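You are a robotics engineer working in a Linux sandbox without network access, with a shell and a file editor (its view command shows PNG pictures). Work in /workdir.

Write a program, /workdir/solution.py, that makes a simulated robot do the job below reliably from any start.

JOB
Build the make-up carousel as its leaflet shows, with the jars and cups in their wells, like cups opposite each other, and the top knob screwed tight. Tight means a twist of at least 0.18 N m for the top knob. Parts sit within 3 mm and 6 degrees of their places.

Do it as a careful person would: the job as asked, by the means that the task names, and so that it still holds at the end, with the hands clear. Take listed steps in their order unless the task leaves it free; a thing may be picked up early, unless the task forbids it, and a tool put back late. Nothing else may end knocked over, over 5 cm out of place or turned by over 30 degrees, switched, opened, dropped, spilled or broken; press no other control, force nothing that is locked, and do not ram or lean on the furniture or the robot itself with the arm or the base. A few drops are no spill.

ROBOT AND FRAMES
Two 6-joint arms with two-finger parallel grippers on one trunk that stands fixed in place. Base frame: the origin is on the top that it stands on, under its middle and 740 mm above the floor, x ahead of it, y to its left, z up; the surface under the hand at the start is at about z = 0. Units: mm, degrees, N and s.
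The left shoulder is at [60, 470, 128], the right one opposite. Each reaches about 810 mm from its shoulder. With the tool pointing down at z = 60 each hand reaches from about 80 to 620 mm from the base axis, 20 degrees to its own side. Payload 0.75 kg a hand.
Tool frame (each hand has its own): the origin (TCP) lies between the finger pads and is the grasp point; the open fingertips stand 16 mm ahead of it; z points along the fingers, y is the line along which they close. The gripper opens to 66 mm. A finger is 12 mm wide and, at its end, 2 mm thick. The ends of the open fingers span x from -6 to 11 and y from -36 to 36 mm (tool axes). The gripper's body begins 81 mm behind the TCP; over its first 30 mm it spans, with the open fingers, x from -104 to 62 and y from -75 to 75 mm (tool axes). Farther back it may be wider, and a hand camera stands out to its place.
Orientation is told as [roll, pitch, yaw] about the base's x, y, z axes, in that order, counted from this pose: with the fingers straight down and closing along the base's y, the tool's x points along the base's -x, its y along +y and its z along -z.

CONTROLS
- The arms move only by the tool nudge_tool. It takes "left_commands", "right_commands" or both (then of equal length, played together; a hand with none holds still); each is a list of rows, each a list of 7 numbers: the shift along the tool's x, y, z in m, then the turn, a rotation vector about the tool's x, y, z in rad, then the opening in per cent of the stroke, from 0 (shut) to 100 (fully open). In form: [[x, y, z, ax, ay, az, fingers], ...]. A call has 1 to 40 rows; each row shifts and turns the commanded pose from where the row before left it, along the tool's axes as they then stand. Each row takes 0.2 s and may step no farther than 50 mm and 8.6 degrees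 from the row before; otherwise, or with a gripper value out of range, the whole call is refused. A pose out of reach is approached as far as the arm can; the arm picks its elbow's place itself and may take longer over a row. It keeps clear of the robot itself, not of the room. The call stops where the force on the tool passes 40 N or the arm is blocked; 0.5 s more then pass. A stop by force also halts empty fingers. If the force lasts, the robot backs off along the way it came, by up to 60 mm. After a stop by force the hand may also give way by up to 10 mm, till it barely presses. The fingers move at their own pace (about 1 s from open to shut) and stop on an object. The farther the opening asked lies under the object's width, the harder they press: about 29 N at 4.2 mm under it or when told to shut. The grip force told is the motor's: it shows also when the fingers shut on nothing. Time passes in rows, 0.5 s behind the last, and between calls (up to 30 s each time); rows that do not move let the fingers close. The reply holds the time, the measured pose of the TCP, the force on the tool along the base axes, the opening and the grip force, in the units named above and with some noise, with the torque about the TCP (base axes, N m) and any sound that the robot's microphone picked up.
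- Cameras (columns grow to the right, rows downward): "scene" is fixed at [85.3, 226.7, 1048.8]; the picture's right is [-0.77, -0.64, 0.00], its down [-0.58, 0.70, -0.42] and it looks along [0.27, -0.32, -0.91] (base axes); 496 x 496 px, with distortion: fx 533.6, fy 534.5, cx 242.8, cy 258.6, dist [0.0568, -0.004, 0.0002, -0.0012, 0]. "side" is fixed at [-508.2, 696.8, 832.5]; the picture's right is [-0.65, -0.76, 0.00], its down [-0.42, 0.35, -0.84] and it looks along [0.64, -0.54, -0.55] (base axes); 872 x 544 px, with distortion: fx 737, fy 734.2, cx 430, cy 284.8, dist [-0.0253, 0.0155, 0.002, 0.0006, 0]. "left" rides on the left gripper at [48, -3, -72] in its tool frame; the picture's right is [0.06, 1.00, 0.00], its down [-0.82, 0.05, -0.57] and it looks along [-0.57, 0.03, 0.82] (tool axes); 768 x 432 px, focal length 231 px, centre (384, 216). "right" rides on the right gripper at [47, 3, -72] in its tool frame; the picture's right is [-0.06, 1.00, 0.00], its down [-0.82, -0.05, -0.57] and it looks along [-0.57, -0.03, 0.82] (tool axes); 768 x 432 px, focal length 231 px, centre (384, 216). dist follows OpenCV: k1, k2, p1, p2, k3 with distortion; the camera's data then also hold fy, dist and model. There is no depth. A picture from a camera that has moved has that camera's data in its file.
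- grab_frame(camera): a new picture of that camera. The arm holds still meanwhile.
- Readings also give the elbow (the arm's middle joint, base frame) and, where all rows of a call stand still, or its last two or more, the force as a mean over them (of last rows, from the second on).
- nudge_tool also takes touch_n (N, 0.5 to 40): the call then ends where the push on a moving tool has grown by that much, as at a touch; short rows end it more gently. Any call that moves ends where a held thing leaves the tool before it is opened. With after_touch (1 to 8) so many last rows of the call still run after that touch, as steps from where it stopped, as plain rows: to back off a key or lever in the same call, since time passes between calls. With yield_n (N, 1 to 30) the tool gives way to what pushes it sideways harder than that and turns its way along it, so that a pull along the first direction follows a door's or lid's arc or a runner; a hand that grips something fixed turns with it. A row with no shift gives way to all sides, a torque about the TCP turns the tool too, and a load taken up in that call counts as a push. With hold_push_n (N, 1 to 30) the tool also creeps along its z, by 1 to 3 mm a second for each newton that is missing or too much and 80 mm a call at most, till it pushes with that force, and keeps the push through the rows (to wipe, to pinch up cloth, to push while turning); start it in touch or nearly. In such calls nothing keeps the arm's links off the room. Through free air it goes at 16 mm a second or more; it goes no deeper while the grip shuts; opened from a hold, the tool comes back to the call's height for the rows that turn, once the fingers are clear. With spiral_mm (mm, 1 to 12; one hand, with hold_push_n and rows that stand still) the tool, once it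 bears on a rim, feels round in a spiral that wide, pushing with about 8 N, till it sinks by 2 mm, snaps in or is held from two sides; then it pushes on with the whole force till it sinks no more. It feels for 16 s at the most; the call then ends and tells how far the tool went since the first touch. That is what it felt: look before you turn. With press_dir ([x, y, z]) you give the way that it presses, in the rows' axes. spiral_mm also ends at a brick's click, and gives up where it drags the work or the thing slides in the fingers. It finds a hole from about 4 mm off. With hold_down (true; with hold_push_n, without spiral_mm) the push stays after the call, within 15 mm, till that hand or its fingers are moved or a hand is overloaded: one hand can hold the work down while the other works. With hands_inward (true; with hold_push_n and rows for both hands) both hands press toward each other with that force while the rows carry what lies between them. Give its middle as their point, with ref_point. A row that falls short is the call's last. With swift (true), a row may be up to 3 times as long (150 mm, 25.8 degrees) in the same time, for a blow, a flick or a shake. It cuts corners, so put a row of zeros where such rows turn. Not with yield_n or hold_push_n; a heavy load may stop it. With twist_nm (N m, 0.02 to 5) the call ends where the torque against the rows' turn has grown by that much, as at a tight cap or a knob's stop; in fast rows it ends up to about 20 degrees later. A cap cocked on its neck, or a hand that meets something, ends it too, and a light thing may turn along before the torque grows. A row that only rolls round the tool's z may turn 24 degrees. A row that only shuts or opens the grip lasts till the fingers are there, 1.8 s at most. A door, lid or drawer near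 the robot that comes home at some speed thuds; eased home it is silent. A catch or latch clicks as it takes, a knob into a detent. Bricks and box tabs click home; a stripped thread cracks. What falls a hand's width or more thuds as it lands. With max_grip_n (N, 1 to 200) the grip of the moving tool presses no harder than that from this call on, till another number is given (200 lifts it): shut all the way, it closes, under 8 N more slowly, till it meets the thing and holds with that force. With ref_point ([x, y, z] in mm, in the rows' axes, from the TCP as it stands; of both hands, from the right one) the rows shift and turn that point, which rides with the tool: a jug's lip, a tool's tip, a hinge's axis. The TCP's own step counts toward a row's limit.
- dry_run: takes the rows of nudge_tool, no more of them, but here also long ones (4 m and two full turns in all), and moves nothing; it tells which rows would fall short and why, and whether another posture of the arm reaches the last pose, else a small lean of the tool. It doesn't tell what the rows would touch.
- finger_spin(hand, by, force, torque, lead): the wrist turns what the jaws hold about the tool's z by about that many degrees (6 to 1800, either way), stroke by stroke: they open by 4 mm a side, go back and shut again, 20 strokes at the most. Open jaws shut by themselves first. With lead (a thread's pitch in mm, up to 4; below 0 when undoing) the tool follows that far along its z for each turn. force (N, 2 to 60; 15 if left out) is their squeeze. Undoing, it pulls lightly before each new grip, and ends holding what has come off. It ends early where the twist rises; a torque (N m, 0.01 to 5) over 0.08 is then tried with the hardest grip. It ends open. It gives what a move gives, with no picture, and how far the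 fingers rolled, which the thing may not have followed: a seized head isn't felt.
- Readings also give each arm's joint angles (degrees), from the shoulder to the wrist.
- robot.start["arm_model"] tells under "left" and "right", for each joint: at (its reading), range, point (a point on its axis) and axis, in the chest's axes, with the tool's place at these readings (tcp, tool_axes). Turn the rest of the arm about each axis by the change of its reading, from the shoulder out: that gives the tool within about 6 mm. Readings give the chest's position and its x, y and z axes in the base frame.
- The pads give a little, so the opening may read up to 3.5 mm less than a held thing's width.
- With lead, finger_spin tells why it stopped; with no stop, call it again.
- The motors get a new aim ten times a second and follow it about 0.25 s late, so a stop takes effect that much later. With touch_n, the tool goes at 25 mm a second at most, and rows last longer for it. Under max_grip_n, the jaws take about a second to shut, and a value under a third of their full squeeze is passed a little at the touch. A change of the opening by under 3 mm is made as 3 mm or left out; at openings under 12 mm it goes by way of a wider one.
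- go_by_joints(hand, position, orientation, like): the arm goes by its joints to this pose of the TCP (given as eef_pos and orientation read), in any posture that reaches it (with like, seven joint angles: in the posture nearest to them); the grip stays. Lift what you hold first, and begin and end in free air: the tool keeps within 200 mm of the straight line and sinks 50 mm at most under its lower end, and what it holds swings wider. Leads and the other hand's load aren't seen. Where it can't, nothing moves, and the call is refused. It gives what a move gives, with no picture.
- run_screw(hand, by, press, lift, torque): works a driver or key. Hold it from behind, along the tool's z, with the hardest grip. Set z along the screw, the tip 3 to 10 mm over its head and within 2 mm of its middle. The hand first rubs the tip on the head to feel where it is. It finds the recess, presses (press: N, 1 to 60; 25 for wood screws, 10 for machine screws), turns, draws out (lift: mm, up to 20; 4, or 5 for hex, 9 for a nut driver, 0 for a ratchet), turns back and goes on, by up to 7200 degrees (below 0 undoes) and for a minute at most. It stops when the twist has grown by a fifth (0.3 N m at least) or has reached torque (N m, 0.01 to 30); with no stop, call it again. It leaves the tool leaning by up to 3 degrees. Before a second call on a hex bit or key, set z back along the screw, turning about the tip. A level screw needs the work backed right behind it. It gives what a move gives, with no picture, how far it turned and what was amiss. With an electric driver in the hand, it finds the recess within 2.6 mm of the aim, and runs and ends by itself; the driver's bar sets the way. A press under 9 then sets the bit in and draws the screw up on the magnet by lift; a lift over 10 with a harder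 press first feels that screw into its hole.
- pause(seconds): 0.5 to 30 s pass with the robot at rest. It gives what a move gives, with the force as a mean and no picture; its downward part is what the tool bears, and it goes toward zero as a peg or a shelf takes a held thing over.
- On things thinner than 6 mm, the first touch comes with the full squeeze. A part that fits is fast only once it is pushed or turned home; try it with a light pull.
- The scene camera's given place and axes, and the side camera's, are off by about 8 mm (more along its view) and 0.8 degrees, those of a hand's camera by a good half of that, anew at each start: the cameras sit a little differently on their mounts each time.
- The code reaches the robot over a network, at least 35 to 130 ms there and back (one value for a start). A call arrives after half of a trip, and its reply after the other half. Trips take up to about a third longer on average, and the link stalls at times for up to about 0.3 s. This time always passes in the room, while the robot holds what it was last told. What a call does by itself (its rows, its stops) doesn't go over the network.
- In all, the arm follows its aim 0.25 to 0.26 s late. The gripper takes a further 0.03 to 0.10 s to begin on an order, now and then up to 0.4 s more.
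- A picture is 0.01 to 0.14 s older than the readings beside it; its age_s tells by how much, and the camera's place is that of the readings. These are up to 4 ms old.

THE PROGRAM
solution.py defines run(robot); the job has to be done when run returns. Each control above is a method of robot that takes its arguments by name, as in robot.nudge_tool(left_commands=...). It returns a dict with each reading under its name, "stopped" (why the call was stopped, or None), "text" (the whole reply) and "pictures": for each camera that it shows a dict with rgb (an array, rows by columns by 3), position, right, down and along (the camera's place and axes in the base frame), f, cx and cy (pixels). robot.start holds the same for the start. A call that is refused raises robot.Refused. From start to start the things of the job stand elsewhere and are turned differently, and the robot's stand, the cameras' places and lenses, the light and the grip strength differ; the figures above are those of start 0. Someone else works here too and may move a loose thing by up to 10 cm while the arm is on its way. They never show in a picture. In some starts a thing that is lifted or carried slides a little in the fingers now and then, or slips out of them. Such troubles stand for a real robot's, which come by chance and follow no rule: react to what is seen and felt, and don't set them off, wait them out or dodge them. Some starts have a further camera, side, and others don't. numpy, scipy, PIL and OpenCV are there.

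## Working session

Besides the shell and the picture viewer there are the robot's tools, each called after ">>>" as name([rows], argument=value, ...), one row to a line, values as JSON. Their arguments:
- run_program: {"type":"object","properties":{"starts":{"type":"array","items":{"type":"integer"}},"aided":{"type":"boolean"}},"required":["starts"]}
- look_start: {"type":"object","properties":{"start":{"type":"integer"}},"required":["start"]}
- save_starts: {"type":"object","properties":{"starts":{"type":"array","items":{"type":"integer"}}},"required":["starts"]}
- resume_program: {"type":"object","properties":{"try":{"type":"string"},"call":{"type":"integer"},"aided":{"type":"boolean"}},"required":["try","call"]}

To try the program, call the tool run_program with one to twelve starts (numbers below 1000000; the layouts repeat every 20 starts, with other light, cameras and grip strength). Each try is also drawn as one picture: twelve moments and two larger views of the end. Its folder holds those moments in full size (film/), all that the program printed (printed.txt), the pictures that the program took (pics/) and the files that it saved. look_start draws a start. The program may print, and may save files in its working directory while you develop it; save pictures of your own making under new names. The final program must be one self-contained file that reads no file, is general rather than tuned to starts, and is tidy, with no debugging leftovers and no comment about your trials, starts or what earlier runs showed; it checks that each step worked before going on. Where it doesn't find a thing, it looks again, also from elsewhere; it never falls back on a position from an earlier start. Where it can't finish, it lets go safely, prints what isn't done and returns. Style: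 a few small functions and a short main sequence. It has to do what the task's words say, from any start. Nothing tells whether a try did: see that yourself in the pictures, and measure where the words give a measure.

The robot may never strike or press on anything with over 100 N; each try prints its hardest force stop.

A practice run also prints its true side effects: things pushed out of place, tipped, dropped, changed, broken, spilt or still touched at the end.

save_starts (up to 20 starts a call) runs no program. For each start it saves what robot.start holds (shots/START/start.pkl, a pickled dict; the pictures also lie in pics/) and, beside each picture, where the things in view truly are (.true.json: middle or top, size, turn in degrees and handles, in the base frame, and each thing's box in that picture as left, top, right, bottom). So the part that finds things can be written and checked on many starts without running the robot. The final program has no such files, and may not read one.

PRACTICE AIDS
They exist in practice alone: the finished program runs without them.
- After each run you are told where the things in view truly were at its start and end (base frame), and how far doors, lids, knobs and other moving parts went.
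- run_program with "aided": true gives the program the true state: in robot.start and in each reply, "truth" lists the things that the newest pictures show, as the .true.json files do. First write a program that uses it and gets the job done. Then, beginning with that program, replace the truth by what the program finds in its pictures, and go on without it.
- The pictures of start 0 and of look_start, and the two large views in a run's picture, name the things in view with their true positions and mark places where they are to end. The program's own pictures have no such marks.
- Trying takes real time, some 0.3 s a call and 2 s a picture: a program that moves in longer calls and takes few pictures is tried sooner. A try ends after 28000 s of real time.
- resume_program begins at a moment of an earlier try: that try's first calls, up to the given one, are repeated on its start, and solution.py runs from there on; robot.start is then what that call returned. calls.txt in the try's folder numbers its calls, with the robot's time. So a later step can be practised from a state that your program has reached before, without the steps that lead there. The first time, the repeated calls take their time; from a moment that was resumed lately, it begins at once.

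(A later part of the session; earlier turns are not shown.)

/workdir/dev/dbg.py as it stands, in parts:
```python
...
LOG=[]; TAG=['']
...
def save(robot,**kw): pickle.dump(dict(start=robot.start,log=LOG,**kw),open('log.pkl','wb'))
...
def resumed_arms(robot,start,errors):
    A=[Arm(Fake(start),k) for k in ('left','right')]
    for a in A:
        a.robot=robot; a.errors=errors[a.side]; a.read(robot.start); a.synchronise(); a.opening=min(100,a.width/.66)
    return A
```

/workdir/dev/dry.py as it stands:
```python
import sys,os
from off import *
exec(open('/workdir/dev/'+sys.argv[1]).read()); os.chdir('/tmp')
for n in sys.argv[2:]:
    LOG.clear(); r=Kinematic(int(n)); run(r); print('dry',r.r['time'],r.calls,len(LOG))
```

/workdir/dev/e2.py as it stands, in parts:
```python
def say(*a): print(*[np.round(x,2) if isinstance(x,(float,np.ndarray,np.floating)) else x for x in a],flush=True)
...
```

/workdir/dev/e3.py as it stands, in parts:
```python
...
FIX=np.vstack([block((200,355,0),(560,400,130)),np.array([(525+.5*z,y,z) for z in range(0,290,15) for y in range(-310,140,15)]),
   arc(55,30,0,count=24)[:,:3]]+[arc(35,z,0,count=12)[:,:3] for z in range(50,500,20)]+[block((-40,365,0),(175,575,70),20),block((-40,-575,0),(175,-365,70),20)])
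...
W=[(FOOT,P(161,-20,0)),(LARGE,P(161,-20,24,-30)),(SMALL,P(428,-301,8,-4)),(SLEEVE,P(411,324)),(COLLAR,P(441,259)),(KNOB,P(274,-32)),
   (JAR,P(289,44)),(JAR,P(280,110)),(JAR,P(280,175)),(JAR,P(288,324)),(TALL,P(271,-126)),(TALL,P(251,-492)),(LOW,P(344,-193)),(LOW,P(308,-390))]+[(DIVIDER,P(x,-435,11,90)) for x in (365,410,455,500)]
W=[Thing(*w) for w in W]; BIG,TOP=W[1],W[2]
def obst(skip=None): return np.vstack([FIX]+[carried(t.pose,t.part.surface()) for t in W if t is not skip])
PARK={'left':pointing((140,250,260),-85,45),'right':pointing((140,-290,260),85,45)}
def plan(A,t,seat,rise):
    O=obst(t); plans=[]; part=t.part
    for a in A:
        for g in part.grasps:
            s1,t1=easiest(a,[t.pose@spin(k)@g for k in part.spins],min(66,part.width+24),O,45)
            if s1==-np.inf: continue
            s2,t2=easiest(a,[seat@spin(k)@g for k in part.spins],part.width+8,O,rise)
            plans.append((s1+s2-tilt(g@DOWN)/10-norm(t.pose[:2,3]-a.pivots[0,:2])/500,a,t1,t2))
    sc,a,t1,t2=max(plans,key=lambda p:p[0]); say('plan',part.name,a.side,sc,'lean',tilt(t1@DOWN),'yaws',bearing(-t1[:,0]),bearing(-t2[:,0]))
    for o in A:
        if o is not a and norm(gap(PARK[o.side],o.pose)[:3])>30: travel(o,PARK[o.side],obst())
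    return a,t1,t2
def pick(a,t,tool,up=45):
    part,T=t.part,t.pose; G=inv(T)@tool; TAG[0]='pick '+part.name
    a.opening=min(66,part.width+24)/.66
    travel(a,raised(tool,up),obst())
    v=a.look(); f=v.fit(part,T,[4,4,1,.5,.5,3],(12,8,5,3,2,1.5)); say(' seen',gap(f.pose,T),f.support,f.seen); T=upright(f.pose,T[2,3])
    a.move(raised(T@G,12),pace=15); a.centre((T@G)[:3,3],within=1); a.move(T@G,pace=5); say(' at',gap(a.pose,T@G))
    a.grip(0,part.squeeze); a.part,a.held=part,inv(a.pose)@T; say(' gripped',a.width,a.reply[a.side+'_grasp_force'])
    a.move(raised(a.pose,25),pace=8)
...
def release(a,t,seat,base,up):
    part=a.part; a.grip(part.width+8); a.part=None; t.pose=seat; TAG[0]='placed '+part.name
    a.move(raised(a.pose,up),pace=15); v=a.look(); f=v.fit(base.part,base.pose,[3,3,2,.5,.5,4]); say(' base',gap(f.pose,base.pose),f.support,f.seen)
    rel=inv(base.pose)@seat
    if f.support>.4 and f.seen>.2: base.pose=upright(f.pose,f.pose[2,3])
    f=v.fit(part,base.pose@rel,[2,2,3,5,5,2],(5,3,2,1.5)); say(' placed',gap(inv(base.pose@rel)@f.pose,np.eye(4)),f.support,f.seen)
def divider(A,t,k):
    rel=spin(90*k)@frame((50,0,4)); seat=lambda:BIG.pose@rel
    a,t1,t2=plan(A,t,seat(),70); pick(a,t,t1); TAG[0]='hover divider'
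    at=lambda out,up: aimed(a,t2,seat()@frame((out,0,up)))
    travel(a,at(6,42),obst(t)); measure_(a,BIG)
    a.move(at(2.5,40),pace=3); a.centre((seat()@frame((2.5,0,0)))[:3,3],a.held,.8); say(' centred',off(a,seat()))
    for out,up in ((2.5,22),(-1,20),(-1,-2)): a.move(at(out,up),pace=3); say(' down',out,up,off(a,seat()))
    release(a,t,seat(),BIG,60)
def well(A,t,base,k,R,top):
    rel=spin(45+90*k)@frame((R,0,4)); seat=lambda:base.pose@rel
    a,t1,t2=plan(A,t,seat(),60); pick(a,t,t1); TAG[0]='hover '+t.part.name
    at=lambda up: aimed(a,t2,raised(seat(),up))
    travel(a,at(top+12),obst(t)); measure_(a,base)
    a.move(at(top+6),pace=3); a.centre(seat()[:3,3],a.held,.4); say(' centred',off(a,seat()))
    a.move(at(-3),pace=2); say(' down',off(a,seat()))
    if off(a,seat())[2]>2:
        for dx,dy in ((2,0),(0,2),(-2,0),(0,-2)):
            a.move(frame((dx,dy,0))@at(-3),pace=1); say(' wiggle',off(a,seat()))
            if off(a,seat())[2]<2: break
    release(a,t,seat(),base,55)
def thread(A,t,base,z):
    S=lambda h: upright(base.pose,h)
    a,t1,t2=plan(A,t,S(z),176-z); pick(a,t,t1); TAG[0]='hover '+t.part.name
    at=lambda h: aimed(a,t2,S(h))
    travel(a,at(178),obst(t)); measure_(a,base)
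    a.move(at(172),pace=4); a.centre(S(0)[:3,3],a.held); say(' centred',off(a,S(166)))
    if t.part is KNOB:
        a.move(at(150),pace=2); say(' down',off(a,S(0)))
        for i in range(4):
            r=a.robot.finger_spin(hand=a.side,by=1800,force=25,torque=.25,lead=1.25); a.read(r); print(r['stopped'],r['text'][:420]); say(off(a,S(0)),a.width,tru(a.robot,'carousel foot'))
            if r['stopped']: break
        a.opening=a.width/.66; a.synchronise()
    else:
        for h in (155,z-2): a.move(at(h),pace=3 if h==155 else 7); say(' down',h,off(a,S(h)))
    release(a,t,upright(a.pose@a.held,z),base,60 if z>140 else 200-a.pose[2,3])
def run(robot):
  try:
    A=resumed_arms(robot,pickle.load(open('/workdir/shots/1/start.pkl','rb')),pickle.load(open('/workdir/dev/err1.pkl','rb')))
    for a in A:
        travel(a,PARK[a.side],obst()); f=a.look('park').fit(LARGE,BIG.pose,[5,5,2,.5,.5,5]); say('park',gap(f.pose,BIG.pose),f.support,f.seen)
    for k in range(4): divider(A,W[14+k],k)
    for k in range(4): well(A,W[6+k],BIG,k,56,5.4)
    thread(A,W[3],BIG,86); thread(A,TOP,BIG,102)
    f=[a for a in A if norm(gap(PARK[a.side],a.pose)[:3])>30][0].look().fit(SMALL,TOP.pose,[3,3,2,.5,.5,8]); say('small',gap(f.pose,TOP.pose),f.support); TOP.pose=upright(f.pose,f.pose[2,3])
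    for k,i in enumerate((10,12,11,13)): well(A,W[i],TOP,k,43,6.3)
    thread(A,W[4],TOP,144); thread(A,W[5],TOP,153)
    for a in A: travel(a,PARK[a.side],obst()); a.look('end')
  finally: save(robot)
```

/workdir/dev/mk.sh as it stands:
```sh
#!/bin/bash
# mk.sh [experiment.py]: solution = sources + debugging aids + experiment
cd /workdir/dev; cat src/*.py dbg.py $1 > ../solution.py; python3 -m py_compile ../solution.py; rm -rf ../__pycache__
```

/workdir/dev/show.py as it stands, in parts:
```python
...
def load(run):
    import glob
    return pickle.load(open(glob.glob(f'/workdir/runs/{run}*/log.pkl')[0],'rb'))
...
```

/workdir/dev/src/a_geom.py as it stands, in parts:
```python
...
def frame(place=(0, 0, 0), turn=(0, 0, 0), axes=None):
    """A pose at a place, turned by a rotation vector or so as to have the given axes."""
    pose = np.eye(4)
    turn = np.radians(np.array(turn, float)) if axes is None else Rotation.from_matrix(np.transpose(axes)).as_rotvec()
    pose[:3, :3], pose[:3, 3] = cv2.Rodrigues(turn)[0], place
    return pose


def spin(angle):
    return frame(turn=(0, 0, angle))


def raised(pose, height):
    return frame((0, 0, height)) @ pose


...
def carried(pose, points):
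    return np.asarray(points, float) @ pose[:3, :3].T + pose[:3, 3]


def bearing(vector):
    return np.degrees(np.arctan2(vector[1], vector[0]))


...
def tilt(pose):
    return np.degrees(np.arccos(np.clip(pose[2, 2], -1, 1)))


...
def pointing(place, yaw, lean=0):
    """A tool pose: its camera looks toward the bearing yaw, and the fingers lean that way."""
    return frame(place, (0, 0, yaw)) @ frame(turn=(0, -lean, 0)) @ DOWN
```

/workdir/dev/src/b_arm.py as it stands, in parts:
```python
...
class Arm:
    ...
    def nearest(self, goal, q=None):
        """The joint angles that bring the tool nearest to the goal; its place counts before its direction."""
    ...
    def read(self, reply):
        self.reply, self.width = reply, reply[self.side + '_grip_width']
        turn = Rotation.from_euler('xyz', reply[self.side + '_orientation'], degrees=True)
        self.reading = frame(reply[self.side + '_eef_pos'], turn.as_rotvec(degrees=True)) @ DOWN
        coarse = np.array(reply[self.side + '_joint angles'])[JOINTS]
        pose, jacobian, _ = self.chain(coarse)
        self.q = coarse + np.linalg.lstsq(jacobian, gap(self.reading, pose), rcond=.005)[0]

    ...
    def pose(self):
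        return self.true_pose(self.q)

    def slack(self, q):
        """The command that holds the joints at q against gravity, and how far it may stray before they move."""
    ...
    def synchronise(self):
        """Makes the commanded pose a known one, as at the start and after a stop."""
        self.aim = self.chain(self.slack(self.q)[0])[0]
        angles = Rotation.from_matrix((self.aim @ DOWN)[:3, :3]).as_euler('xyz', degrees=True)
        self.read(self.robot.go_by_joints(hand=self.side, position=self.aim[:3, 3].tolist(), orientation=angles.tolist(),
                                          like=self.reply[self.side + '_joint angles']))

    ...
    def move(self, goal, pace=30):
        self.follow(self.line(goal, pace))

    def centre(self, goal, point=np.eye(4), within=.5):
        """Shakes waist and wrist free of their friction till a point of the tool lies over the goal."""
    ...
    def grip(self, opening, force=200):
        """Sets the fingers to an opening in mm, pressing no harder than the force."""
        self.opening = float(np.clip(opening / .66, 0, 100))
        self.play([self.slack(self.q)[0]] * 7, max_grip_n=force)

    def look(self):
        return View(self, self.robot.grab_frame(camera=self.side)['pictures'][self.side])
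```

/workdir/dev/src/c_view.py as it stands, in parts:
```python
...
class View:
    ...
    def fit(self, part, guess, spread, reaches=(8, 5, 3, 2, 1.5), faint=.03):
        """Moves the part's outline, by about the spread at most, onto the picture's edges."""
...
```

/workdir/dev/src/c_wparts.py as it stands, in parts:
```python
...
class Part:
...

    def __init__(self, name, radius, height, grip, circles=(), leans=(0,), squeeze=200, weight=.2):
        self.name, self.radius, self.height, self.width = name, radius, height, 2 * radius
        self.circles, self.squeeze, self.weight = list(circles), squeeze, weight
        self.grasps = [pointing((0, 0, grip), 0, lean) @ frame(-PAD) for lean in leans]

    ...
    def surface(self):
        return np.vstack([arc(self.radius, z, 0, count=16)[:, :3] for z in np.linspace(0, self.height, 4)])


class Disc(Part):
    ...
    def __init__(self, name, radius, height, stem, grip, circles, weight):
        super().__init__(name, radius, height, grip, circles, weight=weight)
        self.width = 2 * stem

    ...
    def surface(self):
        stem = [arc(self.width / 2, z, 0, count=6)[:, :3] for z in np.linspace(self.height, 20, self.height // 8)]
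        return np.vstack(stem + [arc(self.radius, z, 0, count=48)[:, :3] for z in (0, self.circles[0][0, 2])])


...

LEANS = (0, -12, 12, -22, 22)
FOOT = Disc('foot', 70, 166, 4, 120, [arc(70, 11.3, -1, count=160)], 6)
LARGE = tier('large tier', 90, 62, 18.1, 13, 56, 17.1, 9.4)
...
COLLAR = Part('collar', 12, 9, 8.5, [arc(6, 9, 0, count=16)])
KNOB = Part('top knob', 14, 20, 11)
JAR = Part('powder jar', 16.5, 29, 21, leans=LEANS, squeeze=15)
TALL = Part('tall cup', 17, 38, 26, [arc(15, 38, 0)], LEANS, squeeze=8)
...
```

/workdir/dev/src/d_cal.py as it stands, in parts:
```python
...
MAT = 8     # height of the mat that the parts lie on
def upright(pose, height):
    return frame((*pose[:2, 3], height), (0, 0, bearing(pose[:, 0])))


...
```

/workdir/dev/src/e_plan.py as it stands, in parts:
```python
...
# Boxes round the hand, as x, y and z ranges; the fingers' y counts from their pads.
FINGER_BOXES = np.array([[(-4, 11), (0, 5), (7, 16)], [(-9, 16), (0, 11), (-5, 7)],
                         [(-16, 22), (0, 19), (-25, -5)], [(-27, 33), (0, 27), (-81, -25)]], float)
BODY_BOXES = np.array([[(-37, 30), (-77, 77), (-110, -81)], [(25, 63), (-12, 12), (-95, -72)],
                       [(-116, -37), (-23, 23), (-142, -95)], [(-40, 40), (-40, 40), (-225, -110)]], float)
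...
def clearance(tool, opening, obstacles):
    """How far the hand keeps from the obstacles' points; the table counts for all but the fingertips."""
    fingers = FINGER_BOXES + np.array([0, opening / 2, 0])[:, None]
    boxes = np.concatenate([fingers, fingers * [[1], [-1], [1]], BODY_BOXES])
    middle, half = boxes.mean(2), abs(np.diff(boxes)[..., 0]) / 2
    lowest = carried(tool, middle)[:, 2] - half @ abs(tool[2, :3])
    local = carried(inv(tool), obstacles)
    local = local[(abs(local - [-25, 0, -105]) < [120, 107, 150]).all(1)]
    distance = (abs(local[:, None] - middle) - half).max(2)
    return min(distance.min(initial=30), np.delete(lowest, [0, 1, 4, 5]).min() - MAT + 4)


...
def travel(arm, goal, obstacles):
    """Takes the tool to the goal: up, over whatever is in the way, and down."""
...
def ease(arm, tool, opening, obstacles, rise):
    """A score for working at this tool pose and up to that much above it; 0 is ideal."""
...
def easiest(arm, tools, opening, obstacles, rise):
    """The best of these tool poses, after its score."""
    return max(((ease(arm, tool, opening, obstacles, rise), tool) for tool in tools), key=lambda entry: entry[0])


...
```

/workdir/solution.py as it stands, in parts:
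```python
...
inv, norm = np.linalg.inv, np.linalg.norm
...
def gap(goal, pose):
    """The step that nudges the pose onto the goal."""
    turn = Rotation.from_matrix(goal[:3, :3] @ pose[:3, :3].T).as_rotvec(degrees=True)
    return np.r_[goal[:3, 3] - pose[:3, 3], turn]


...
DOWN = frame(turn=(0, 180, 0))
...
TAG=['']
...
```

```bash
cd /workdir/dev; python3 - <<'E'
p='/workdir/dev/src/e_plan.py'; s=open(p).read()
i=s.index('FINGER_BOXES ='); j=s.index('BODY_BOXES =')
s=s[:i]+'''FINGER_BOXES = np.array([[(-8 + end / 4, 14 - end / 4), (0, np.interp(end, [-50, -20, 0, 16], [25, 17, 9, 2])), (end, start)]
                         for start, end in itertools.pairwise([16, 10, 4, -2, -9, -17, -27, -45, -81])])
'''+s[j:]
s=s.replace('''    lowest = carried(tool, middle)[:, 2] - half @ abs(tool[2, :3])
''','''    lowest = (carried(tool, middle)[:, 2] - half @ abs(tool[2, :3]))[middle[:, 2] < 0]
''').replace("np.delete(lowest, [0, 1, 4, 5]).min() - MAT + 4","lowest.min() - MAT + 4")
open(p,'w').write(s)
p='/workdir/dev/src/c_wparts.py'; s=open(p).read()
s=s.replace("leans=(0,), squeeze=200","leans=(0, -12, 12, -24, 24), squeeze=200").replace("pointing((0, 0, grip), 0, lean)","pointing((0, 0, grip + abs(lean) / 12), 0, lean)")
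s=s.replace("super().__init__(name, radius, height, grip, circles, weight=weight)","super().__init__(name, radius, height, grip, circles, [0], weight=weight)")
s=s.replace("LEANS = (0, -12, 12, -22, 22)\n","").replace(", leans=LEANS","").replace(", LEANS","")
open(p,'w').write(s)
p='/workdir/dev/e3.py'; s=open(p).read()
i=s.index('def plan('); j=s.index('def pick(')
s=s[:i]+'''def clear_for(A,a):
    for o in A:
        if o is not a and norm(gap(PARK[o.side],o.pose)[:3])>30: travel(o,PARK[o.side],obst())
def turn(a,base,angle):
    O=obst(base); g=base.part.grasps[0]; w=base.part.width+12
    tool=max((base.pose@spin(k) for k in range(0,360,15)),key=lambda p:min(ease(a,p@spin(angle*u)@g,w,O,90) for u in (0,.5,1))-99*(abs(a.nearest(p@g)[5]-a.nearest(p@spin(angle)@g)[5])>180))
    a.opening=w/.66; travel(a,raised(tool@g,95),obst()); a.move(raised(tool@g,15),pace=15); a.move(tool@g,pace=5); say(' turn at',gap(a.pose,tool@g)); a.grip(0); a.move(tool@spin(angle)@g); say(' turned',gap(a.pose,tool@spin(angle)@g)); a.grip(w)
    a.move(raised(a.pose,100),pace=15); T=base.pose@spin(angle)
    f=a.look('turned').fit(base.part,T,[3,3,2,.5,.5,6]); say(' base',gap(f.pose,T),f.support,f.seen)
    if f.support>.4: T=upright(f.pose,f.pose[2,3])
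    D=T@inv(base.pose)
    for t in W:
        if norm(t.pose[:2,3]-base.pose[:2,3])<70 and t.pose[2,3]>base.pose[2,3]: t.pose=D@t.pose
    base.pose=T
def plan(A,t,base,rels,rise):
    O=obst(t); part=t.part
    takes=[(a,g,*easiest(a,[t.pose@spin(k)@g for k in part.spins],min(66,part.width+24),O,45)) for a in A for g in part.grasps]
    takes=[x for x in takes if x[2]>-np.inf]; plans=[]
    for angle in (0,45,-45,90,-90):
        D=base.pose@spin(angle)@inv(base.pose)
        O=np.vstack([FIX]+[carried((D if norm(u.pose[:2,3]-base.pose[:2,3])<70 else np.eye(4))@u.pose,u.part.surface()) for u in W if u is not t])
        for a,g,s1,t1 in takes:
            for i,rel in enumerate(rels):
                s2,t2=easiest(a,[D@base.pose@rel@spin(k)@g for k in part.spins],part.width+6,O,rise)
                plans.append((s1+s2-tilt(g@DOWN)/10-norm(t.pose[:2,3]-a.pivots[0,:2])/500-4*(angle!=0),s1,s2,a,t1,t2,i,angle))
        sc,s1,s2,a,t1,t2,i,angle=max(plans,key=lambda p:p[0])
        if s2>-4 or len(rels)==1 and norm(rels[0][:2,3])==0: break
    say('plan',part.name,a.side,s1,s2,'lean',tilt(t1@DOWN),'yaws',bearing(-t1[:,0]),bearing(-t2[:,0]),'turn',angle,'seat',bearing(t2[:3,3]-base.pose[:3,3]))
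    clear_for(A,a)
    if angle: turn(a,base,angle)
    return a,t1,t2,rels.pop(i)
'''+s[j:]
s=s.replace('''def divider(A,t,k):
    rel=spin(90*k)@frame((50,0,4)); seat=lambda:BIG.pose@rel
    a,t1,t2=plan(A,t,seat(),70);''','''def divider(A,t,rels):
    seat=lambda:BIG.pose@rel
    a,t1,t2,rel=plan(A,t,BIG,rels,70);''')
s=s.replace('''def well(A,t,base,k,R,top):
    rel=spin(45+90*k)@frame((R,0,4)); seat=lambda:base.pose@rel
    a,t1,t2=plan(A,t,seat(),60);''','''def well(A,t,base,rels,top):
    seat=lambda:base.pose@rel
    a,t1,t2,rel=plan(A,t,base,rels,60);''')
s=s.replace("a,t1,t2=plan(A,t,S(z),176-z)","a,t1,t2,_=plan(A,t,base,[inv(base.pose)@S(z)],176-z)").replace("norm(rels[0][:2,3])==0","norm(rels[0][:2,3])<1")
s=s.replace('''    for k in range(4): divider(A,W[14+k],k)
    for k in range(4): well(A,W[6+k],BIG,k,56,5.4)
''','''    rels=[spin(90*k)@frame((50,0,4)) for k in range(4)]
    for k in range(4): divider(A,W[14+k],rels)
    rels=[spin(45+90*k)@frame((56,0,4)) for k in range(4)]
    for k in range(4): well(A,W[6+k],BIG,rels,5.4)
''').replace("well(A,W[i],TOP,k,43,6.3)","well(A,W[i],TOP,[spin(45+90*k)@frame((43,0,4))],6.3)").replace("a.grip(part.width+8)","a.grip(part.width+7)")
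open(p,'w').write(s)
E
time python3 dry.py e3.py 1 | grep -v '^ '
```

```text
park [-7.42 -2.5   0.76 -0.02 -0.06 -3.36] 0.1 1.0
park [-2.64  6.37  3.27  0.08 -0.08  3.22] 0.07 1.0
plan divider right -0.35 -1.22 lean 10.0 yaws 90.0 -30.0 turn 0 seat -30.0
plan divider right -0.36 -1.48 lean 10.0 yaws 90.0 60.0 turn 0 seat 60.0
plan divider right -0.49 -1.52 lean 10.0 yaws 90.0 60.0 turn 0 seat -120.0
plan divider right -0.38 -0.9 lean 10.0 yaws 90.0 105.0 turn -45 seat 105.0
plan powder jar left -0.31 -2.22 lean 24.0 yaws -100.0 -120.0 turn 0 seat 60.0
plan powder jar right -0.06 -2.04 lean 24.0 yaws 60.0 60.0 turn 0 seat -120.0
plan powder jar left -0.03 -6.14 lean 12.0 yaws -60.0 -30.0 turn 0 seat -30.0
plan powder jar left -0.8 -1.89 lean 24.0 yaws 80.0 -75.0 turn -45 seat 105.0
plan spacer sleeve left -0.62 -6.9 lean 24.0 yaws 80.0 -60.0 turn 0 seat 120.0
plan small tier right -0.03 -0.59 lean 0.0 yaws 16.0 80.0 turn 0 seat 80.0
small [-0.59 -0.46 -0.04  0.03 -0.08  0.74] 0.06
plan tall cup right -0.21 -0.07 lean 0.0 yaws 100.0 85.74 turn 0 seat 104.46
plan low cup right -0.01 -1.65 lean 0.0 yaws 40.0 15.74 turn 0 seat -164.26
plan tall cup right -0.04 -0.19 lean 0.0 yaws -0.0 105.74 turn 0 seat -74.26
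plan low cup right -0.02 -1.61 lean 0.0 yaws 20.0 15.74 turn 0 seat 15.74
plan collar left -0.04 -5.26 lean 0.0 yaws -20.0 -79.26 turn 0 seat -79.26
plan top knob left -0.97 -4.47 lean 24.0 yaws 180.0 -79.26 turn 0 seat 100.74
x 
[  0.02   0.01 150.35] 0.0 []
dry 575.5999999999948 198 55
real	0m55.191s
user	0m54.818s
sys	0m0.125s
```

```bash
cd /workdir/dev; sed -i "s/KNOB = Part('top knob', 14, 20, 11)/KNOB = Part('top knob', 14, 20, 12, leans=[0])/" src/c_wparts.py; python3 dry.py e3.py 1 | grep -v '^ ' | tail -4; ./mk.sh e3.py
```

```text
plan low cup right -0.01 -1.65 lean 0.0 yaws 40.0 15.74 turn 0 seat -164.26
plan tall cup right -0.04 -0.19 lean 0.0 yaws -0.0 105.74 turn 0 seat -74.26
plan low cup right -0.02 -1.61 lean 0.0 yaws 20.0 15.74 turn 0 seat 15.74
plan collar left -0.04 -5.26 lean 0.0 yaws -20.0 -79.26 turn 0 seat -79.26Traceback (most recent call last):
  File "/workdir/dev/dry.py", line 5, in <module>
    LOG.clear(); r=Kinematic(int(n)); run(r); print('dry',r.r['time'],r.calls,len(LOG))
                                      ~~~^^^
  File "<string>", line 113, in run
  File "<string>", line 88, in thread
  File "<string>", line 37, in plan
ValueError: max() iterable argument is empty
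```

>>> resume_program(try="013_start1", call=71, aided=true)

```text
start 1: the program crashed; ended at 1006 s after 336 calls; force stops 0; side effects: none; picture: runs/014_start1/film.png
truly, at the start (base frame, mm): carousel foot middle [390.0, -85.0, 91.0], turned -90.0 degrees; bearing ring middle [170.0, 125.0, 5.0], turned -19.0 degrees; spacer sleeve middle [411.0, 324.0, 16.0], turned 30.0 degrees; collar middle [441.0, 259.0, 13.0], turned 137.0 degrees; large tier middle [425.0, 140.0, 39.0], turned -90.0 degrees; small tier middle [428.0, -301.0, 29.0], turned -4.0 degrees; divider middle [365.0, -435.0, 31.0], turned -90.0 degrees; powder jar middle [289.0, 44.0, 23.0], turned 44.0 degrees; tall cup middle [271.0, -126.0, 27.0], turned 163.0 degrees; divider middle [410.0, -435.0, 31.0], turned -90.0 degrees; powder jar middle [280.0, 110.0, 23.0], turned -90.0 degrees; low cup middle [344.0, -193.0, 21.0], turned 121.0 degrees; divider middle [455.0, -435.0, 31.0], turned -90.0 degrees; powder jar middle [280.0, 175.0, 23.0], turned -90.0 degrees; tall cup middle [251.0, -492.0, 27.0], turned 39.0 degrees; divider middle [500.0, -435.0, 31.0], turned -90.0 degrees
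truly, at the end (base frame, mm): carousel foot middle [162.0, -20.0, 83.0], turned -60.0 degrees; bearing ring middle [162.0, -21.0, 19.0], turned -19.0 degrees; spacer sleeve middle [179.0, -75.0, 36.0], turned 165.0 degrees; collar middle [441.0, 259.0, 13.0], turned 137.0 degrees; large tier middle [163.0, -20.0, 55.0], turned 65.0 degrees; small tier middle [162.0, -20.0, 107.0], turned 67.0 degrees; divider middle [113.0, 8.0, 40.0], turned -37.0 degrees; powder jar middle [110.0, -40.0, 43.0], turned -94.0 degrees; tall cup middle [146.0, 20.0, 109.0], turned -154.0 degrees; divider middle [140.0, -67.0, 55.0], turned 64.0 degrees; powder jar middle [274.0, 50.0, 23.0], turned -84.0 degrees; low cup middle [345.0, -196.0, 21.0], turned 108.0 degrees; divider middle [184.0, 24.0, 48.0], turned 65.0 degrees; powder jar middle [215.0, -1.0, 43.0], turned 127.0 degrees; tall cup middle [191.0, -48.0, 116.0], turned 161.0 degrees; divider middle [208.0, -55.0, 40.0], turned 144.0 degrees
 3.08  3.9   0.03 -0.27  0.03]
 gripped 31.7 0.1
 in hand [-0.2  -0.61  0.04 -0.8  -0.4   0.02] 0.34 0.72 0.0
 base [ 1.26 -1.59 -2.99  0.07 -0.05 -2.06] 0.24 0.36
 centred [ 0.4   0.18 64.49]
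 down [-5.91 -0.81  4.3 ]
 wiggle [-6.86  0.07  5.32]
 wiggle [-7.71 -2.14  5.59]
 wiggle [-5.1  -1.6   2.32]
 wiggle [-5.41  0.77  0.97]
 base [-1.24 -4.61 -5.41  0.52 -0.21 -5.17] 0.31 0.9
 placed [ 1.76  0.28 -1.69 -0.78  4.55 -0.  ] 0.43 1.0
plan tall cup right -0.04 -0.27 lean 0.0 yaws -0.0 121.41 turn 0 seat -58.59
 seen [ 1.08 -0.1  -0.8  -0.07 -0.12 -0.  ] 0.95 1.0
 at [ 4.7   1.8   3.03 -0.05 -0.1  -0.24]
 gripped 32.8 3.3
 in hand [-0.12  3.06  1.01 -0.16 -0.37  0.  ] 0.8 0.8 32.4
 base [ 0.65 -1.1   2.06 -0.03 -0.35 -4.28] 0.23 0.53
 centred [ 0.61  0.69 71.47]
 down [-0.8   7.12  4.88]
 wiggle [0.28 9.67 6.57]
 wiggle [-1.86  8.95  5.95]
 wiggle [-1.38  6.88  3.6 ]
 wiggle [1.2  7.5  2.49]
 base [ 1.02 -0.05  1.7  -0.12 -0.06  4.73] 0.26 0.78
 placed [-1.62  2.58  0.89 -1.88  4.85  0.  ] 0.3 1.0
plan low cup right -0.02 -1.53 lean 0.0 yaws 20.0 31.41 turn 0 seat 31.41
 seen [-0.27 -0.79 -0.83  0.1  -0.21  0.  ] 0.94 1.0
 at [ 5.5   2.57  3.68 -0.2  -0.   -0.05]
 gripped 30.6 4.4
Traceback (most recent call last):
  File "solution.py", line 681, in run
    for k,i in enumerate((10,12,11,13)): well(A,W[i],TOP,[spin(45+90*k)@frame((43,0,4))],6.3)
                                         ~~~~^^^^^^^^^^^^^^^^^^^^^^^^^^^^^^^^^^^^^^^^^^^^^^^^
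  File "solution.py", line 645, in well
    a,t1,t2,rel=plan(A,t,base,rels,60); pick(a,t,t1); TAG[0]='hover '+t.part.name
                                        ~~~~^^^^^^^^
  File "solution.py", line 619, in pick
    a.move(raised(a.pose,25),pace=8)
    ~~~~~~^^^^^^^^^^^^^^^^^^^^^^^^^^
  File "solution.py", line 208, in move
    self.follow(self.line(goal, pace))
    ~~~~~~~~~~~^^^^^^^^^^^^^^^^^^^^^^^
  File "solution.py", line 205, in follow
    self.play(commands + commands[-1:] * dwell + [middle])
    ~~~~~~~~~^^^^^^^^^^^^^^^^^^^^^^^^^^^^^^^^^^^^^^^^^^^^^
  File "solution.py", line 182, in play
    raise Trouble(f'the {self.side} arm was stopped: {reason}')
<run_path>.Trouble: the right arm was stopped: stopped in row 3 (right hand): the held thing left the tool; the commanded pose is now the measured one
```

```bash
cd /workdir/runs/014_start1; head -150 printed.txt | cut -c1-110
```

```text
park [-0.64  0.85 -0.2  -0.06  0.14 -0.14] 0.83 1.0
park [-0.78  0.4   0.07  0.22 -0.02 -0.04] 0.89 1.0
plan divider right -0.35 -1.22 lean 10.0 yaws 90.0 -30.0 turn 0 seat -30.0
 seen [ 0.26 -3.3   0.19  0.03  0.    0.14] 0.88 1.0
 at [ 1.46  0.37  2.05  0.11 -0.28 -0.18]
 gripped 2.9 25.0
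 in hand [ 0.69 -0.36  0.22 -0.67 -1.08 -0.21] 0.85 0.5 2.9
 base [-0.32 -0.18 -0.66  0.15  0.2  -0.01] 0.89 0.44
 centred [ 2.45  0.69 43.34]
 down 2.5 22 [ 2.88  3.05 25.44]
 down -1 20 [ 1.84  1.85 22.64]
 down -1 -2 [ 1.52  8.44 12.96]
 base [-0.36  0.41  0.12  0.01  0.05  3.68] 0.75 0.62
 placed [-0.1   0.56  0.15 -2.58  0.06  0.93] 0.4 1.0
plan divider right -0.36 -1.83 lean 10.0 yaws 90.0 63.67 turn 0 seat 63.67
 seen [ 0.25 -3.41  0.26  0.03 -0.    0.16] 0.88 1.0
 at [ 1.41  0.59  2.22 -0.1  -0.32  0.12]
 gripped 2.9 25.1
 in hand [-0.6  -0.64 -0.03 -0.98  0.73  0.02] 0.83 0.46 2.9
 base [ 0.06  0.   -0.03 -0.05 -0.06 -0.05] 0.83 0.44
 centred [ 3.27  0.13 55.41]
 down 2.5 22 [ 3.44  0.43 25.04]
 down -1 20 [ 2.8  -0.11 24.39]
 down -1 -2 [ 2.44  0.81 11.15]
 base [ 0.03 -0.91 -0.34 -0.04 -0.03  0.55] 0.79 0.55
 placed [ 1.35 -0.05  3.08 -0.08  1.68 -0.57] 0.88 1.0
plan divider right -1.16 -0.12 lean 20.0 yaws 90.0 64.17 turn 0 seat -115.83
 seen [ 0.13 -0.64  0.14 -0.01 -0.07  0.17] 0.82 1.0
 at [ 2.91  0.23  3.17  0.04 -0.39  0.05]
 gripped 2.9 24.6
 in hand [-0.07 -1.28 -0.35  0.22  0.65 -0.3 ] 0.85 0.32 2.9
 base [ 0.    0.39  0.52  0.21 -0.23 -0.08] 0.69 0.45
 centred [ 1.98 -0.14 47.11]
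 down 2.5 22 [-0.5  -0.26 24.26]
 down -1 20 [-0.61 -0.78 21.39]
 down -1 -2 [-1.86 -0.93 -0.48]
 base [ 1.11  2.07  0.14  0.18 -0.23 -0.46] 0.73 0.59
 placed [ 0.27  0.05 -0.87 -0.28 -0.84  0.04] 0.97 1.0
plan divider right -0.38 -0.77 lean 10.0 yaws 90.0 108.64 turn -45 seat 108.64
 turn at [ 1.69  2.11  3.28  0.44 -0.22  0.05]
 turned [ 1.63  1.96  3.38  0.4  -0.16 -0.06]
 base [ 0.    0.19 -0.25  0.03 -0.12 -1.05] 0.75 0.82
 seen [ 0.24 -3.47  0.37  0.04 -0.    0.18] 0.88 1.0
 at [ 3.43  1.08  2.64 -0.11 -0.25  0.27]
 gripped 2.9 25.5
 in hand [-1.1  -0.91  0.26 -1.51  1.07 -0.01] 0.71 0.46 2.9
 base [-0.2   0.12 -0.12 -0.17 -0.18 -0.09] 0.87 0.44
 centred [ 2.52 -0.69 52.49]
 down 2.5 22 [ 3.18 -1.61 26.96]
 down -1 20 [ 2.13 -0.96 24.48]
 down -1 -2 [ 3.53 -2.41 10.93]
 base [ 0.04 -1.21  0.37 -0.4  -0.17 -1.04] 0.84 0.55
 placed [ 0.62 -0.09 -0.41  0.14  2.31 -1.28] 0.58 0.73
plan powder jar right -0.71 -1.52 lean 24.0 yaws -20.0 -28.54 turn 0 seat -28.54
 seen [-0.22  0.06 -0.85  0.01  0.01 -0.  ] 0.62 1.0
 at [ 1.88  1.63  5.72  0.54 -0.33  0.42]
 gripped 31.7 14.7
 in hand [-0.12  2.27  0.45  2.09 -0.11  0.92] 0.97 0.69 31.7
 base [ 0.11 -0.24 -0.43  0.08 -0.05  0.05] 0.7 0.46
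 centred [-0.2   0.36 28.27]
 down [-0.17  5.88  3.22]
 wiggle [-0.01  6.12  3.19]
 wiggle [1.07 6.63 3.52]
 wiggle [0.75 6.26 3.13]
 wiggle [1.08 4.5  3.14]
 base [-0.59  0.67 -0.06  0.1  -0.05  0.73] 0.71 0.75
 placed [ 0.27  0.41  0.32 -1.03  0.74  0.  ] 0.77 1.0
plan powder jar left -0.01 -3.24 lean 24.0 yaws -60.0 62.23 turn 0 seat 62.23
 seen [ 4.92  4.42  0.09 -0.03  0.03  0.  ] 0.17 1.0
 at [-0.07 -1.08  2.24 -0.19 -0.08  0.07]
 gripped 3.2 0.1
 in hand [-0.57  0.66  0.28  0.72  0.34  0.32] 0.71 0.35 0.0
 base [-0.54 -0.45  0.41  0.   -0.02  0.23] 0.64 0.5
 centred [-0.38 -0.96 20.66]
 down [-1.2  -2.59  0.2 ]
 base [ 0.1  -0.32  0.15 -0.15  0.   -0.22] 0.67 0.77
 placed [-0.46 -0.5   1.04  1.37 -1.65  0.  ] 0.79 1.0
plan powder jar left -0.32 -1.87 lean 24.0 yaws -20.0 -72.76 turn -45 seat 107.24
 turn at [ 0.45 -2.51  3.9  -0.41 -0.28  0.15]
 turned [-0.55 -2.64  3.92 -0.83 -0.19  0.13]
 base [ 0.18 -0.04 -0.39 -0.08 -0.05  0.05] 0.68 0.87
 seen [-0.25 -0.62 -1.7  -0.08 -0.17  0.  ] 0.82 1.0
 at [ 0.63 -2.51  1.72 -0.38 -0.4   0.17]
 gripped 32.0 14.7
 in hand [-1.53 -1.82  2.37 -0.53 -1.76  0.25] 0.83 0.67 32.0
 base [ 0.68 -0.37  0.64 -0.05 -0.14  0.13] 0.52 0.56
 centred [ 0.15 -0.03 19.44]
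 down [-4.05  1.08  1.52]
 base [ 0.5  -0.33 -0.1   0.   -0.05  2.19] 0.54 0.88
 placed [ 0.13 -0.33 -1.42 -0.07 -0.54  0.  ] 0.86 1.0
plan powder jar left -0.8 -3.84 lean 24.0 yaws 80.0 -90.39 turn -90 seat 109.29
 turn at [ 0.16 -2.14  3.74 -0.45 -0.05 -0.05]
 turned [-1.49 -2.31  3.88 -0.61 -0.19 -0.06]
 base [-0.58 -0.33 -0.19 -0.06  0.04 -1.19] 0.62 0.87
 seen [ 0.64  0.47 -1.37 -0.14 -0.03 -0.01] 0.82 1.0
 at [ 0.16 -0.99  0.75 -0.15 -0.26  0.18]
 gripped 32.0 14.0
 in hand [-0.98 -0.46  2.64 -0.13 -1.54  0.07] 0.75 0.67 32.0
 base [ 0.17 -0.4   0.42 -0.02  0.18 -0.07] 0.47 0.51
 centred [-0.22 -0.05 16.41]
 down [-10.21   1.04   9.39]
 wiggle [-10.36  -0.46   9.04]
 wiggle [-7.6  -0.88  9.1 ]
 wiggle [-8.29  1.42  9.01]
 wiggle [-11.09   1.97   8.77]
 base [-0.08 -0.69 -0.12  0.    0.01  1.51] 0.49 0.82
 placed [-0.51  0.87 -1.77 -0.07 -0.03  0.  ] 0.88 1.0
plan spacer sleeve left -0.62 -7.02 lean 24.0 yaws 80.0 -85.14 turn 0 seat 94.86
 seen [-1.36  1.17 -0.43 -0.09 -0.09 -0.  ] 0.92 1.0
 at [-0.95 -0.38  1.87  0.02 -0.41  0.12]
 gripped 23.8 25.1
 in hand [-0.3   0.44  0.97  0.43 -0.32 -0.2 ] 0.77 0.68 23.8
 base [ 0.06  0.1   0.08  0.02 -0.02 -0.2 ] 0.56 0.63
 centred [-0.33  0.27 17.68]
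 down 155 [-1.22  3.5   9.05]
 down 84 [-3.06  9.49  8.7 ]
 base [ 0.13  0.48  0.03  0.04 -0.04 -0.84] 0.48 0.5
 placed [-1.18 -0.74 -1.72 -4.49 -1.3   0.01] 0.27 1.0
plan small tier right -0.03 -0.77 lean 0.0 yaws 16.0 93.81 turn 0 seat 93.81
 seen [ 0.48  0.68 -0.33  0.06  0.06  0.21] 0.95 0.83
 at [ 3.79  2.81  3.12 -0.02 -0.23 -0.05]
 gripped 20.9 25.0
 in hand [-2.35  1.74 -1.69 -0.08 -0.04 -0.24] 0.82 0.58 20.9
 base [0. 0. 0. 0. 0. 0.] 0.0 0.0
 centred [-0.37 -0.26 50.18]
 down 155 [-2.09 -4.62 10.38]
 down 100 [ 5.21 -9.18 26.24]
 base [-0.2   1.86 -0.12 -1.02 -0.05  0.05] 0.34 0.78
 placed [-1.04 -0.44 -1.39 -0.86 -0.38  1.06] 0.15 0.78
small [-0.19 -2.93 -2.51 -0.19 -0.1   1.57] 0.2
plan tall cup right -0.02 -0.14 lean 0.0 yaws 60.0 101.41 turn 0 seat 120.12
 seen [-0.14  0.46 -0.55  0.18 -0.12 -0.  ] 0.92 1.0
 at [ 3.74  3.86  3.77  0.14 -0.23 -0.05]
 gripped 32.8 4.8
 in hand [ 0.21 -0.97  0.72 -0.22 -0.24  0.  ] 0.9 0.81 32.4
 base [ 0.41 -0.23 -1.25  0.08 -0.13 -1.34] 0.18 0.48
 centred [ 0.2  -0.9  77.57]
 down [ 1.08 -6.2  -0.98]
 base [ 0.07 -2.35 -6.72 -0.42  0.05 -4.84] 0.25 0.58
 placed [-2.14 -1.52 -1.81 -1.28  1.8  -0.  ] 0.34 1.0
plan low cup right -0.01 -1.57 lean 0.0 yaws 40.0 31.41 turn 0 seat -148.59
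 seen [ 0.21  0.67 -0.94  0.11 -0.23 -0.  ] 0.96 1.0
 at [ 6.25  3.08  3.9   0.03 -0.27  0.03]
 gripped 31.7 0.1
 in hand [-0.2  -0.61  0.04 -0.8  -0.4   0.02] 0.34 0.72 0.0
 base [ 1.26 -1.59 -2.99  0.07 -0.05 -2.06] 0.24 0.36
 centred [ 0.4   0.18 64.49]
 down [-5.91 -0.81  4.3 ]
 wiggle [-6.86  0.07  5.32]
 wiggle [-7.71 -2.14  5.59]
```

View /workdir/runs/014_start1/film.png

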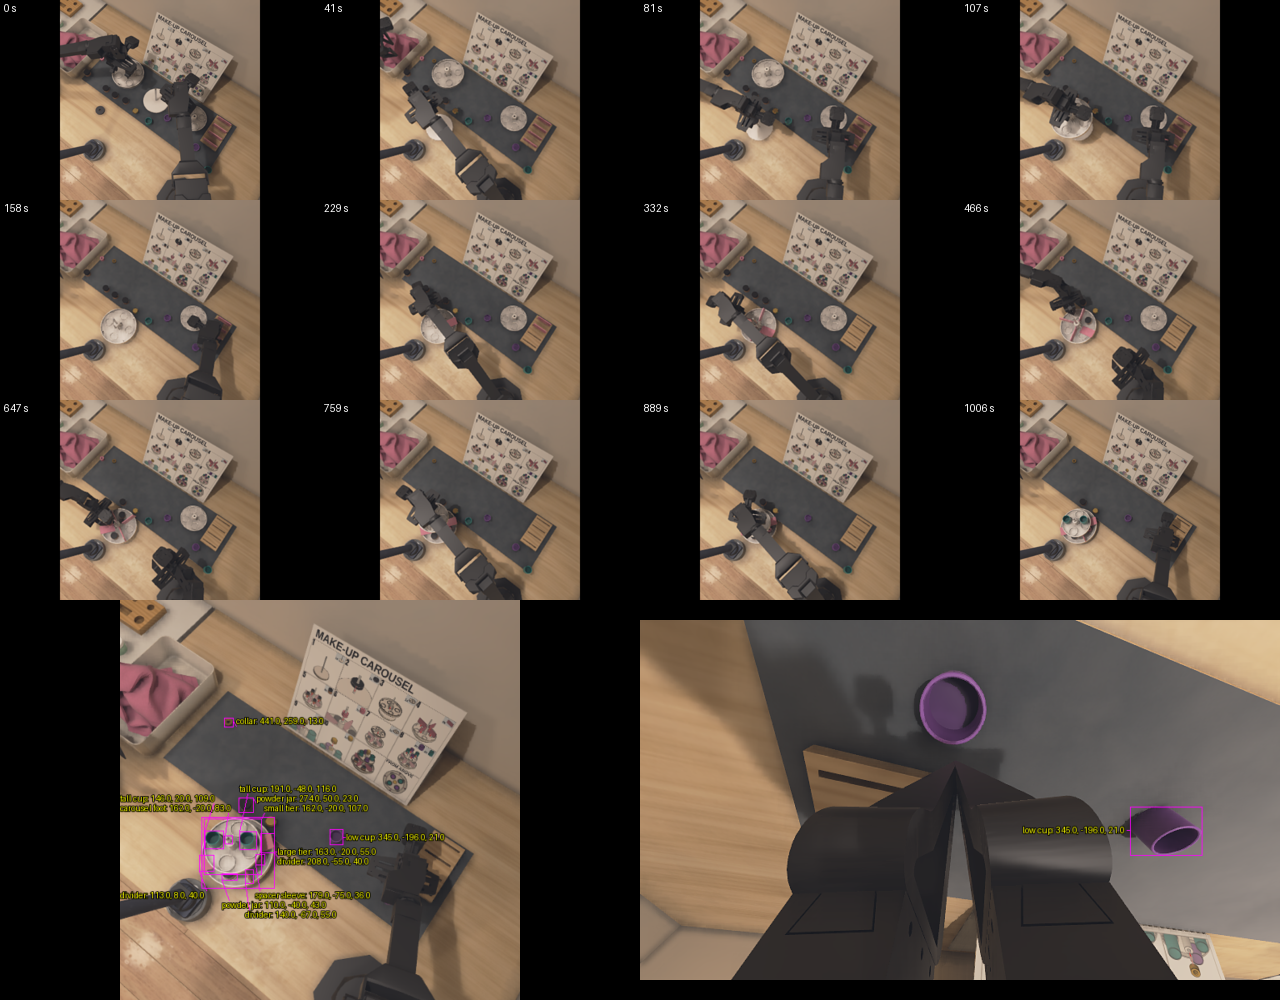

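```bash
cd /workdir/dev; cat >> dbg.py <<'E'
_play=Arm.play
def logged_play(self,commands,**k):
    q0=self.q
    try: _play(self,commands,**k)
    finally: LOG.append(dict(kind='move',side=self.side,tag=TAG[0],q0=q0,commands=np.array(commands),q=self.q,text=self.reply.get('text'),time=self.reply['time'],part=self.part and self.part.name,width=self.width))
Arm.play=logged_play
E
python3 - <<'E'
s=open('/workdir/dev/e3.py').read()
s=s[:s.index('def run(robot)')]+'''def rest(a,tag):
    c=[e for e in LOG if e['kind']=='move' and e['side']==a.side][-1]['commands'][-1]
    say(tag,'command - needed',c-a.slack(a.q)[0],'band',a.slack(a.q)[1])
def run(robot):
  try:
    A=resumed_arms(robot,pickle.load(open('/workdir/shots/1/start.pkl','rb')),pickle.load(open('/workdir/dev/err1.pkl','rb')))
    a=A[1]; travel(A[0],PARK['left'],obst())
    for i in range(5):
        for T in (pointing((410,-435,110),90,-10),pointing((200,-50,200),(-30,60,105,60,-30)[i],-10 if i<3 else 10)):
            travel(a,T,obst()); rest(a,'travel'); a.move(raised(T,-10),pace=3); rest(a,'  down')
    print(a.reply['text'])
    a.synchronise(); a.move(T); a.move(raised(T,-10),pace=3); rest(a,'synced')
    for i in range(4):
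        a.centre(T[:3,3]+[0,i%2*2,0],within=.1); say(gap(a.pose,T)); rest(a,'centre')
  finally: save(robot)
'''
open('/workdir/dev/e4.py','w').write(s)
E
python3 dry.py e4.py 1 | tail -3; ./mk.sh e4.py
```

```text
[-0.02  1.91 -9.11  0.72 -0.17  0.17]
centre command - needed [ 0.    0.02 -0.01 -0.   -0.03  0.  ] band [0.1  0.77 0.38 0.15 0.18 0.16]
dry 103.10000000000076 31 31
```

>>> resume_program(try="013_start1", call=71)

```text
start 1: the program ran to its end; ended at 279 s after 50 calls; force stops 0; side effects: none; picture: runs/015_start1/film.png
truly, at the start (base frame, mm): carousel foot middle [390.0, -85.0, 91.0], turned -90.0 degrees; bearing ring middle [170.0, 125.0, 5.0], turned -19.0 degrees; spacer sleeve middle [411.0, 324.0, 16.0], turned 30.0 degrees; collar middle [441.0, 259.0, 13.0], turned 137.0 degrees; large tier middle [425.0, 140.0, 39.0], turned -90.0 degrees; small tier middle [428.0, -301.0, 29.0], turned -4.0 degrees; divider middle [365.0, -435.0, 31.0], turned -90.0 degrees; powder jar middle [289.0, 44.0, 23.0], turned 44.0 degrees; tall cup middle [271.0, -126.0, 27.0], turned 163.0 degrees; divider middle [410.0, -435.0, 31.0], turned -90.0 degrees; powder jar middle [280.0, 110.0, 23.0], turned -90.0 degrees; low cup middle [344.0, -193.0, 21.0], turned 121.0 degrees; divider middle [455.0, -435.0, 31.0], turned -90.0 degrees; powder jar middle [280.0, 175.0, 23.0], turned -90.0 degrees; tall cup middle [251.0, -492.0, 27.0], turned 39.0 degrees; divider middle [500.0, -435.0, 31.0], turned -90.0 degrees
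truly, at the end (base frame, mm): carousel foot middle [162.0, -20.0, 83.0], turned -60.0 degrees; spacer sleeve middle [411.0, 324.0, 16.0], turned 30.0 degrees; collar middle [441.0, 259.0, 13.0], turned 137.0 degrees; large tier middle [162.0, -20.0, 55.0], turned -120.0 degrees; small tier middle [428.0, -301.0, 29.0], turned -4.0 degrees; divider middle [365.0, -435.0, 31.0], turned -90.0 degrees; powder jar middle [289.0, 44.0, 23.0], turned 44.0 degrees; tall cup middle [271.0, -126.0, 27.0], turned 163.0 degrees; divider middle [410.0, -435.0, 31.0], turned -90.0 degrees; powder jar middle [280.0, 110.0, 23.0], turned -90.0 degrees; low cup middle [344.0, -193.0, 21.0], turned 121.0 degrees; divider middle [455.0, -435.0, 31.0], turned -90.0 degrees; powder jar middle [280.0, 175.0, 23.0], turned -90.0 degrees; tall cup middle [251.0, -492.0, 27.0], turned 39.0 degrees; divider middle [500.0, -435.0, 31.0], turned -90.0 degrees; powder jar middle [290.0, 324.0, 23.0], turned -148.0 degrees
 0.16]
  down command - needed [ 0.02 -0.01  0.42  0.18 -0.04 -0.26] band [0.1  0.62 0.38 0.15 0.18 0.16]
travel command - needed [ 0.03  0.29  0.23 -0.05 -0.21  0.06] band [0.1  0.8  0.38 0.15 0.18 0.16]
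  down command - needed [ 0.04  0.26  0.12  0.07 -0.23  0.15] band [0.1  0.8  0.38 0.15 0.18 0.16]
travel command - needed [-0.04  0.29  0.09  0.08  0.02 -0.17] band [0.1  0.61 0.38 0.15 0.18 0.16]
  down command - needed [-0.05  0.09  0.25  0.27 -0.1  -0.27] band [0.1  0.61 0.38 0.15 0.18 0.16]
travel command - needed [0.03 0.43 0.23 0.07 0.01 0.11] band [0.1  0.7  0.38 0.15 0.18 0.16]
  down command - needed [ 0.12  0.1   0.17 -0.1   0.03  0.1 ] band [0.1  0.71 0.38 0.15 0.18 0.16]
travel command - needed [ 0.24  0.24  0.01 -0.06  0.01  0.03] band [0.1  0.61 0.38 0.15 0.18 0.16]
  down command - needed [ 0.23  0.28  0.2  -0.02 -0.02  0.14] band [0.1  0.61 0.38 0.15 0.18 0.16]
travel command - needed [ 0.13  0.19  0.44  0.02 -0.01 -0.08] band [0.1  0.77 0.38 0.15 0.18 0.16]
  down command - needed [ 0.16  0.21  0.01 -0.01 -0.11 -0.05] band [0.1  0.77 0.38 0.15 0.18 0.16]
time: 222.8
left_eef_pos: [142.8, 245.5, 260.1]
left_orientation: [5.7, -44.7, -90.4]
left_contact_force: [-0.1, -0.7, 1.1]
left_ft_torque: [0.03, -0.02, -0.01]
left_grip_width: 36.0
left_grasp_force: 0.0
left_joint angles: [52.9, -50.1, 0.0, 133.3, 24.2, 58.2, -40.9]
left_elbow: [-56.0, 622.9, 365.9]
right_eef_pos: [203.0, -51.4, 191.4]
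right_orientation: [-0.8, -10.9, -28.4]
right_contact_force: [-0.5, -0.9, -1.4]
right_ft_torque: [0.06, 0.02, 0.05]
right_grip_width: 17.6
right_grasp_force: 0.0
right_joint angles: [75.8, 18.8, 0.0, 72.3, -10.4, 92.4, 104.1]
right_elbow: [97.1, -322.1, 392.9]
right joints allow a turn about the tool's z of: [70.0, -280.0]
chest position: [0.2, 0.1, 128.0]
chest axes: [[1.0, 0.0, 0.0], [0.0, 1.0, 0.0], [0.0, 0.0, 1.0]]
synced command - needed [-0.04  0.26  0.22  0.01  0.14 -0.2 ] band [0.1  0.77 0.38 0.15 0.18 0.16]
[-0.29  0.16  0.97  0.61 -0.17 -0.32]
centre command - needed [-0.07 -0.01  0.07  0.    0.1   0.05] band [0.1  0.77 0.38 0.15 0.18 0.16]
[-0.37  2.27  8.51  1.39 -0.37 -0.47]
centre command - needed [-0.09  0.03  0.31  0.03 -0.08 -0.04] band [0.1  0.77 0.38 0.15 0.18 0.16]
[ 0.67  0.27 15.19  1.21 -0.28 -0.99]
centre command - needed [ 0.03 -0.03  0.19  0.01  0.08  0.09] band [0.1  0.77 0.38 0.15 0.18 0.16]
[ 0.29  1.67 21.93  2.04 -0.4  -0.94]
centre command - needed [ 0.06  0.08 -0.02  0.    0.24  0.02] band [0.1  0.77 0.38 0.15 0.18 0.16]
```

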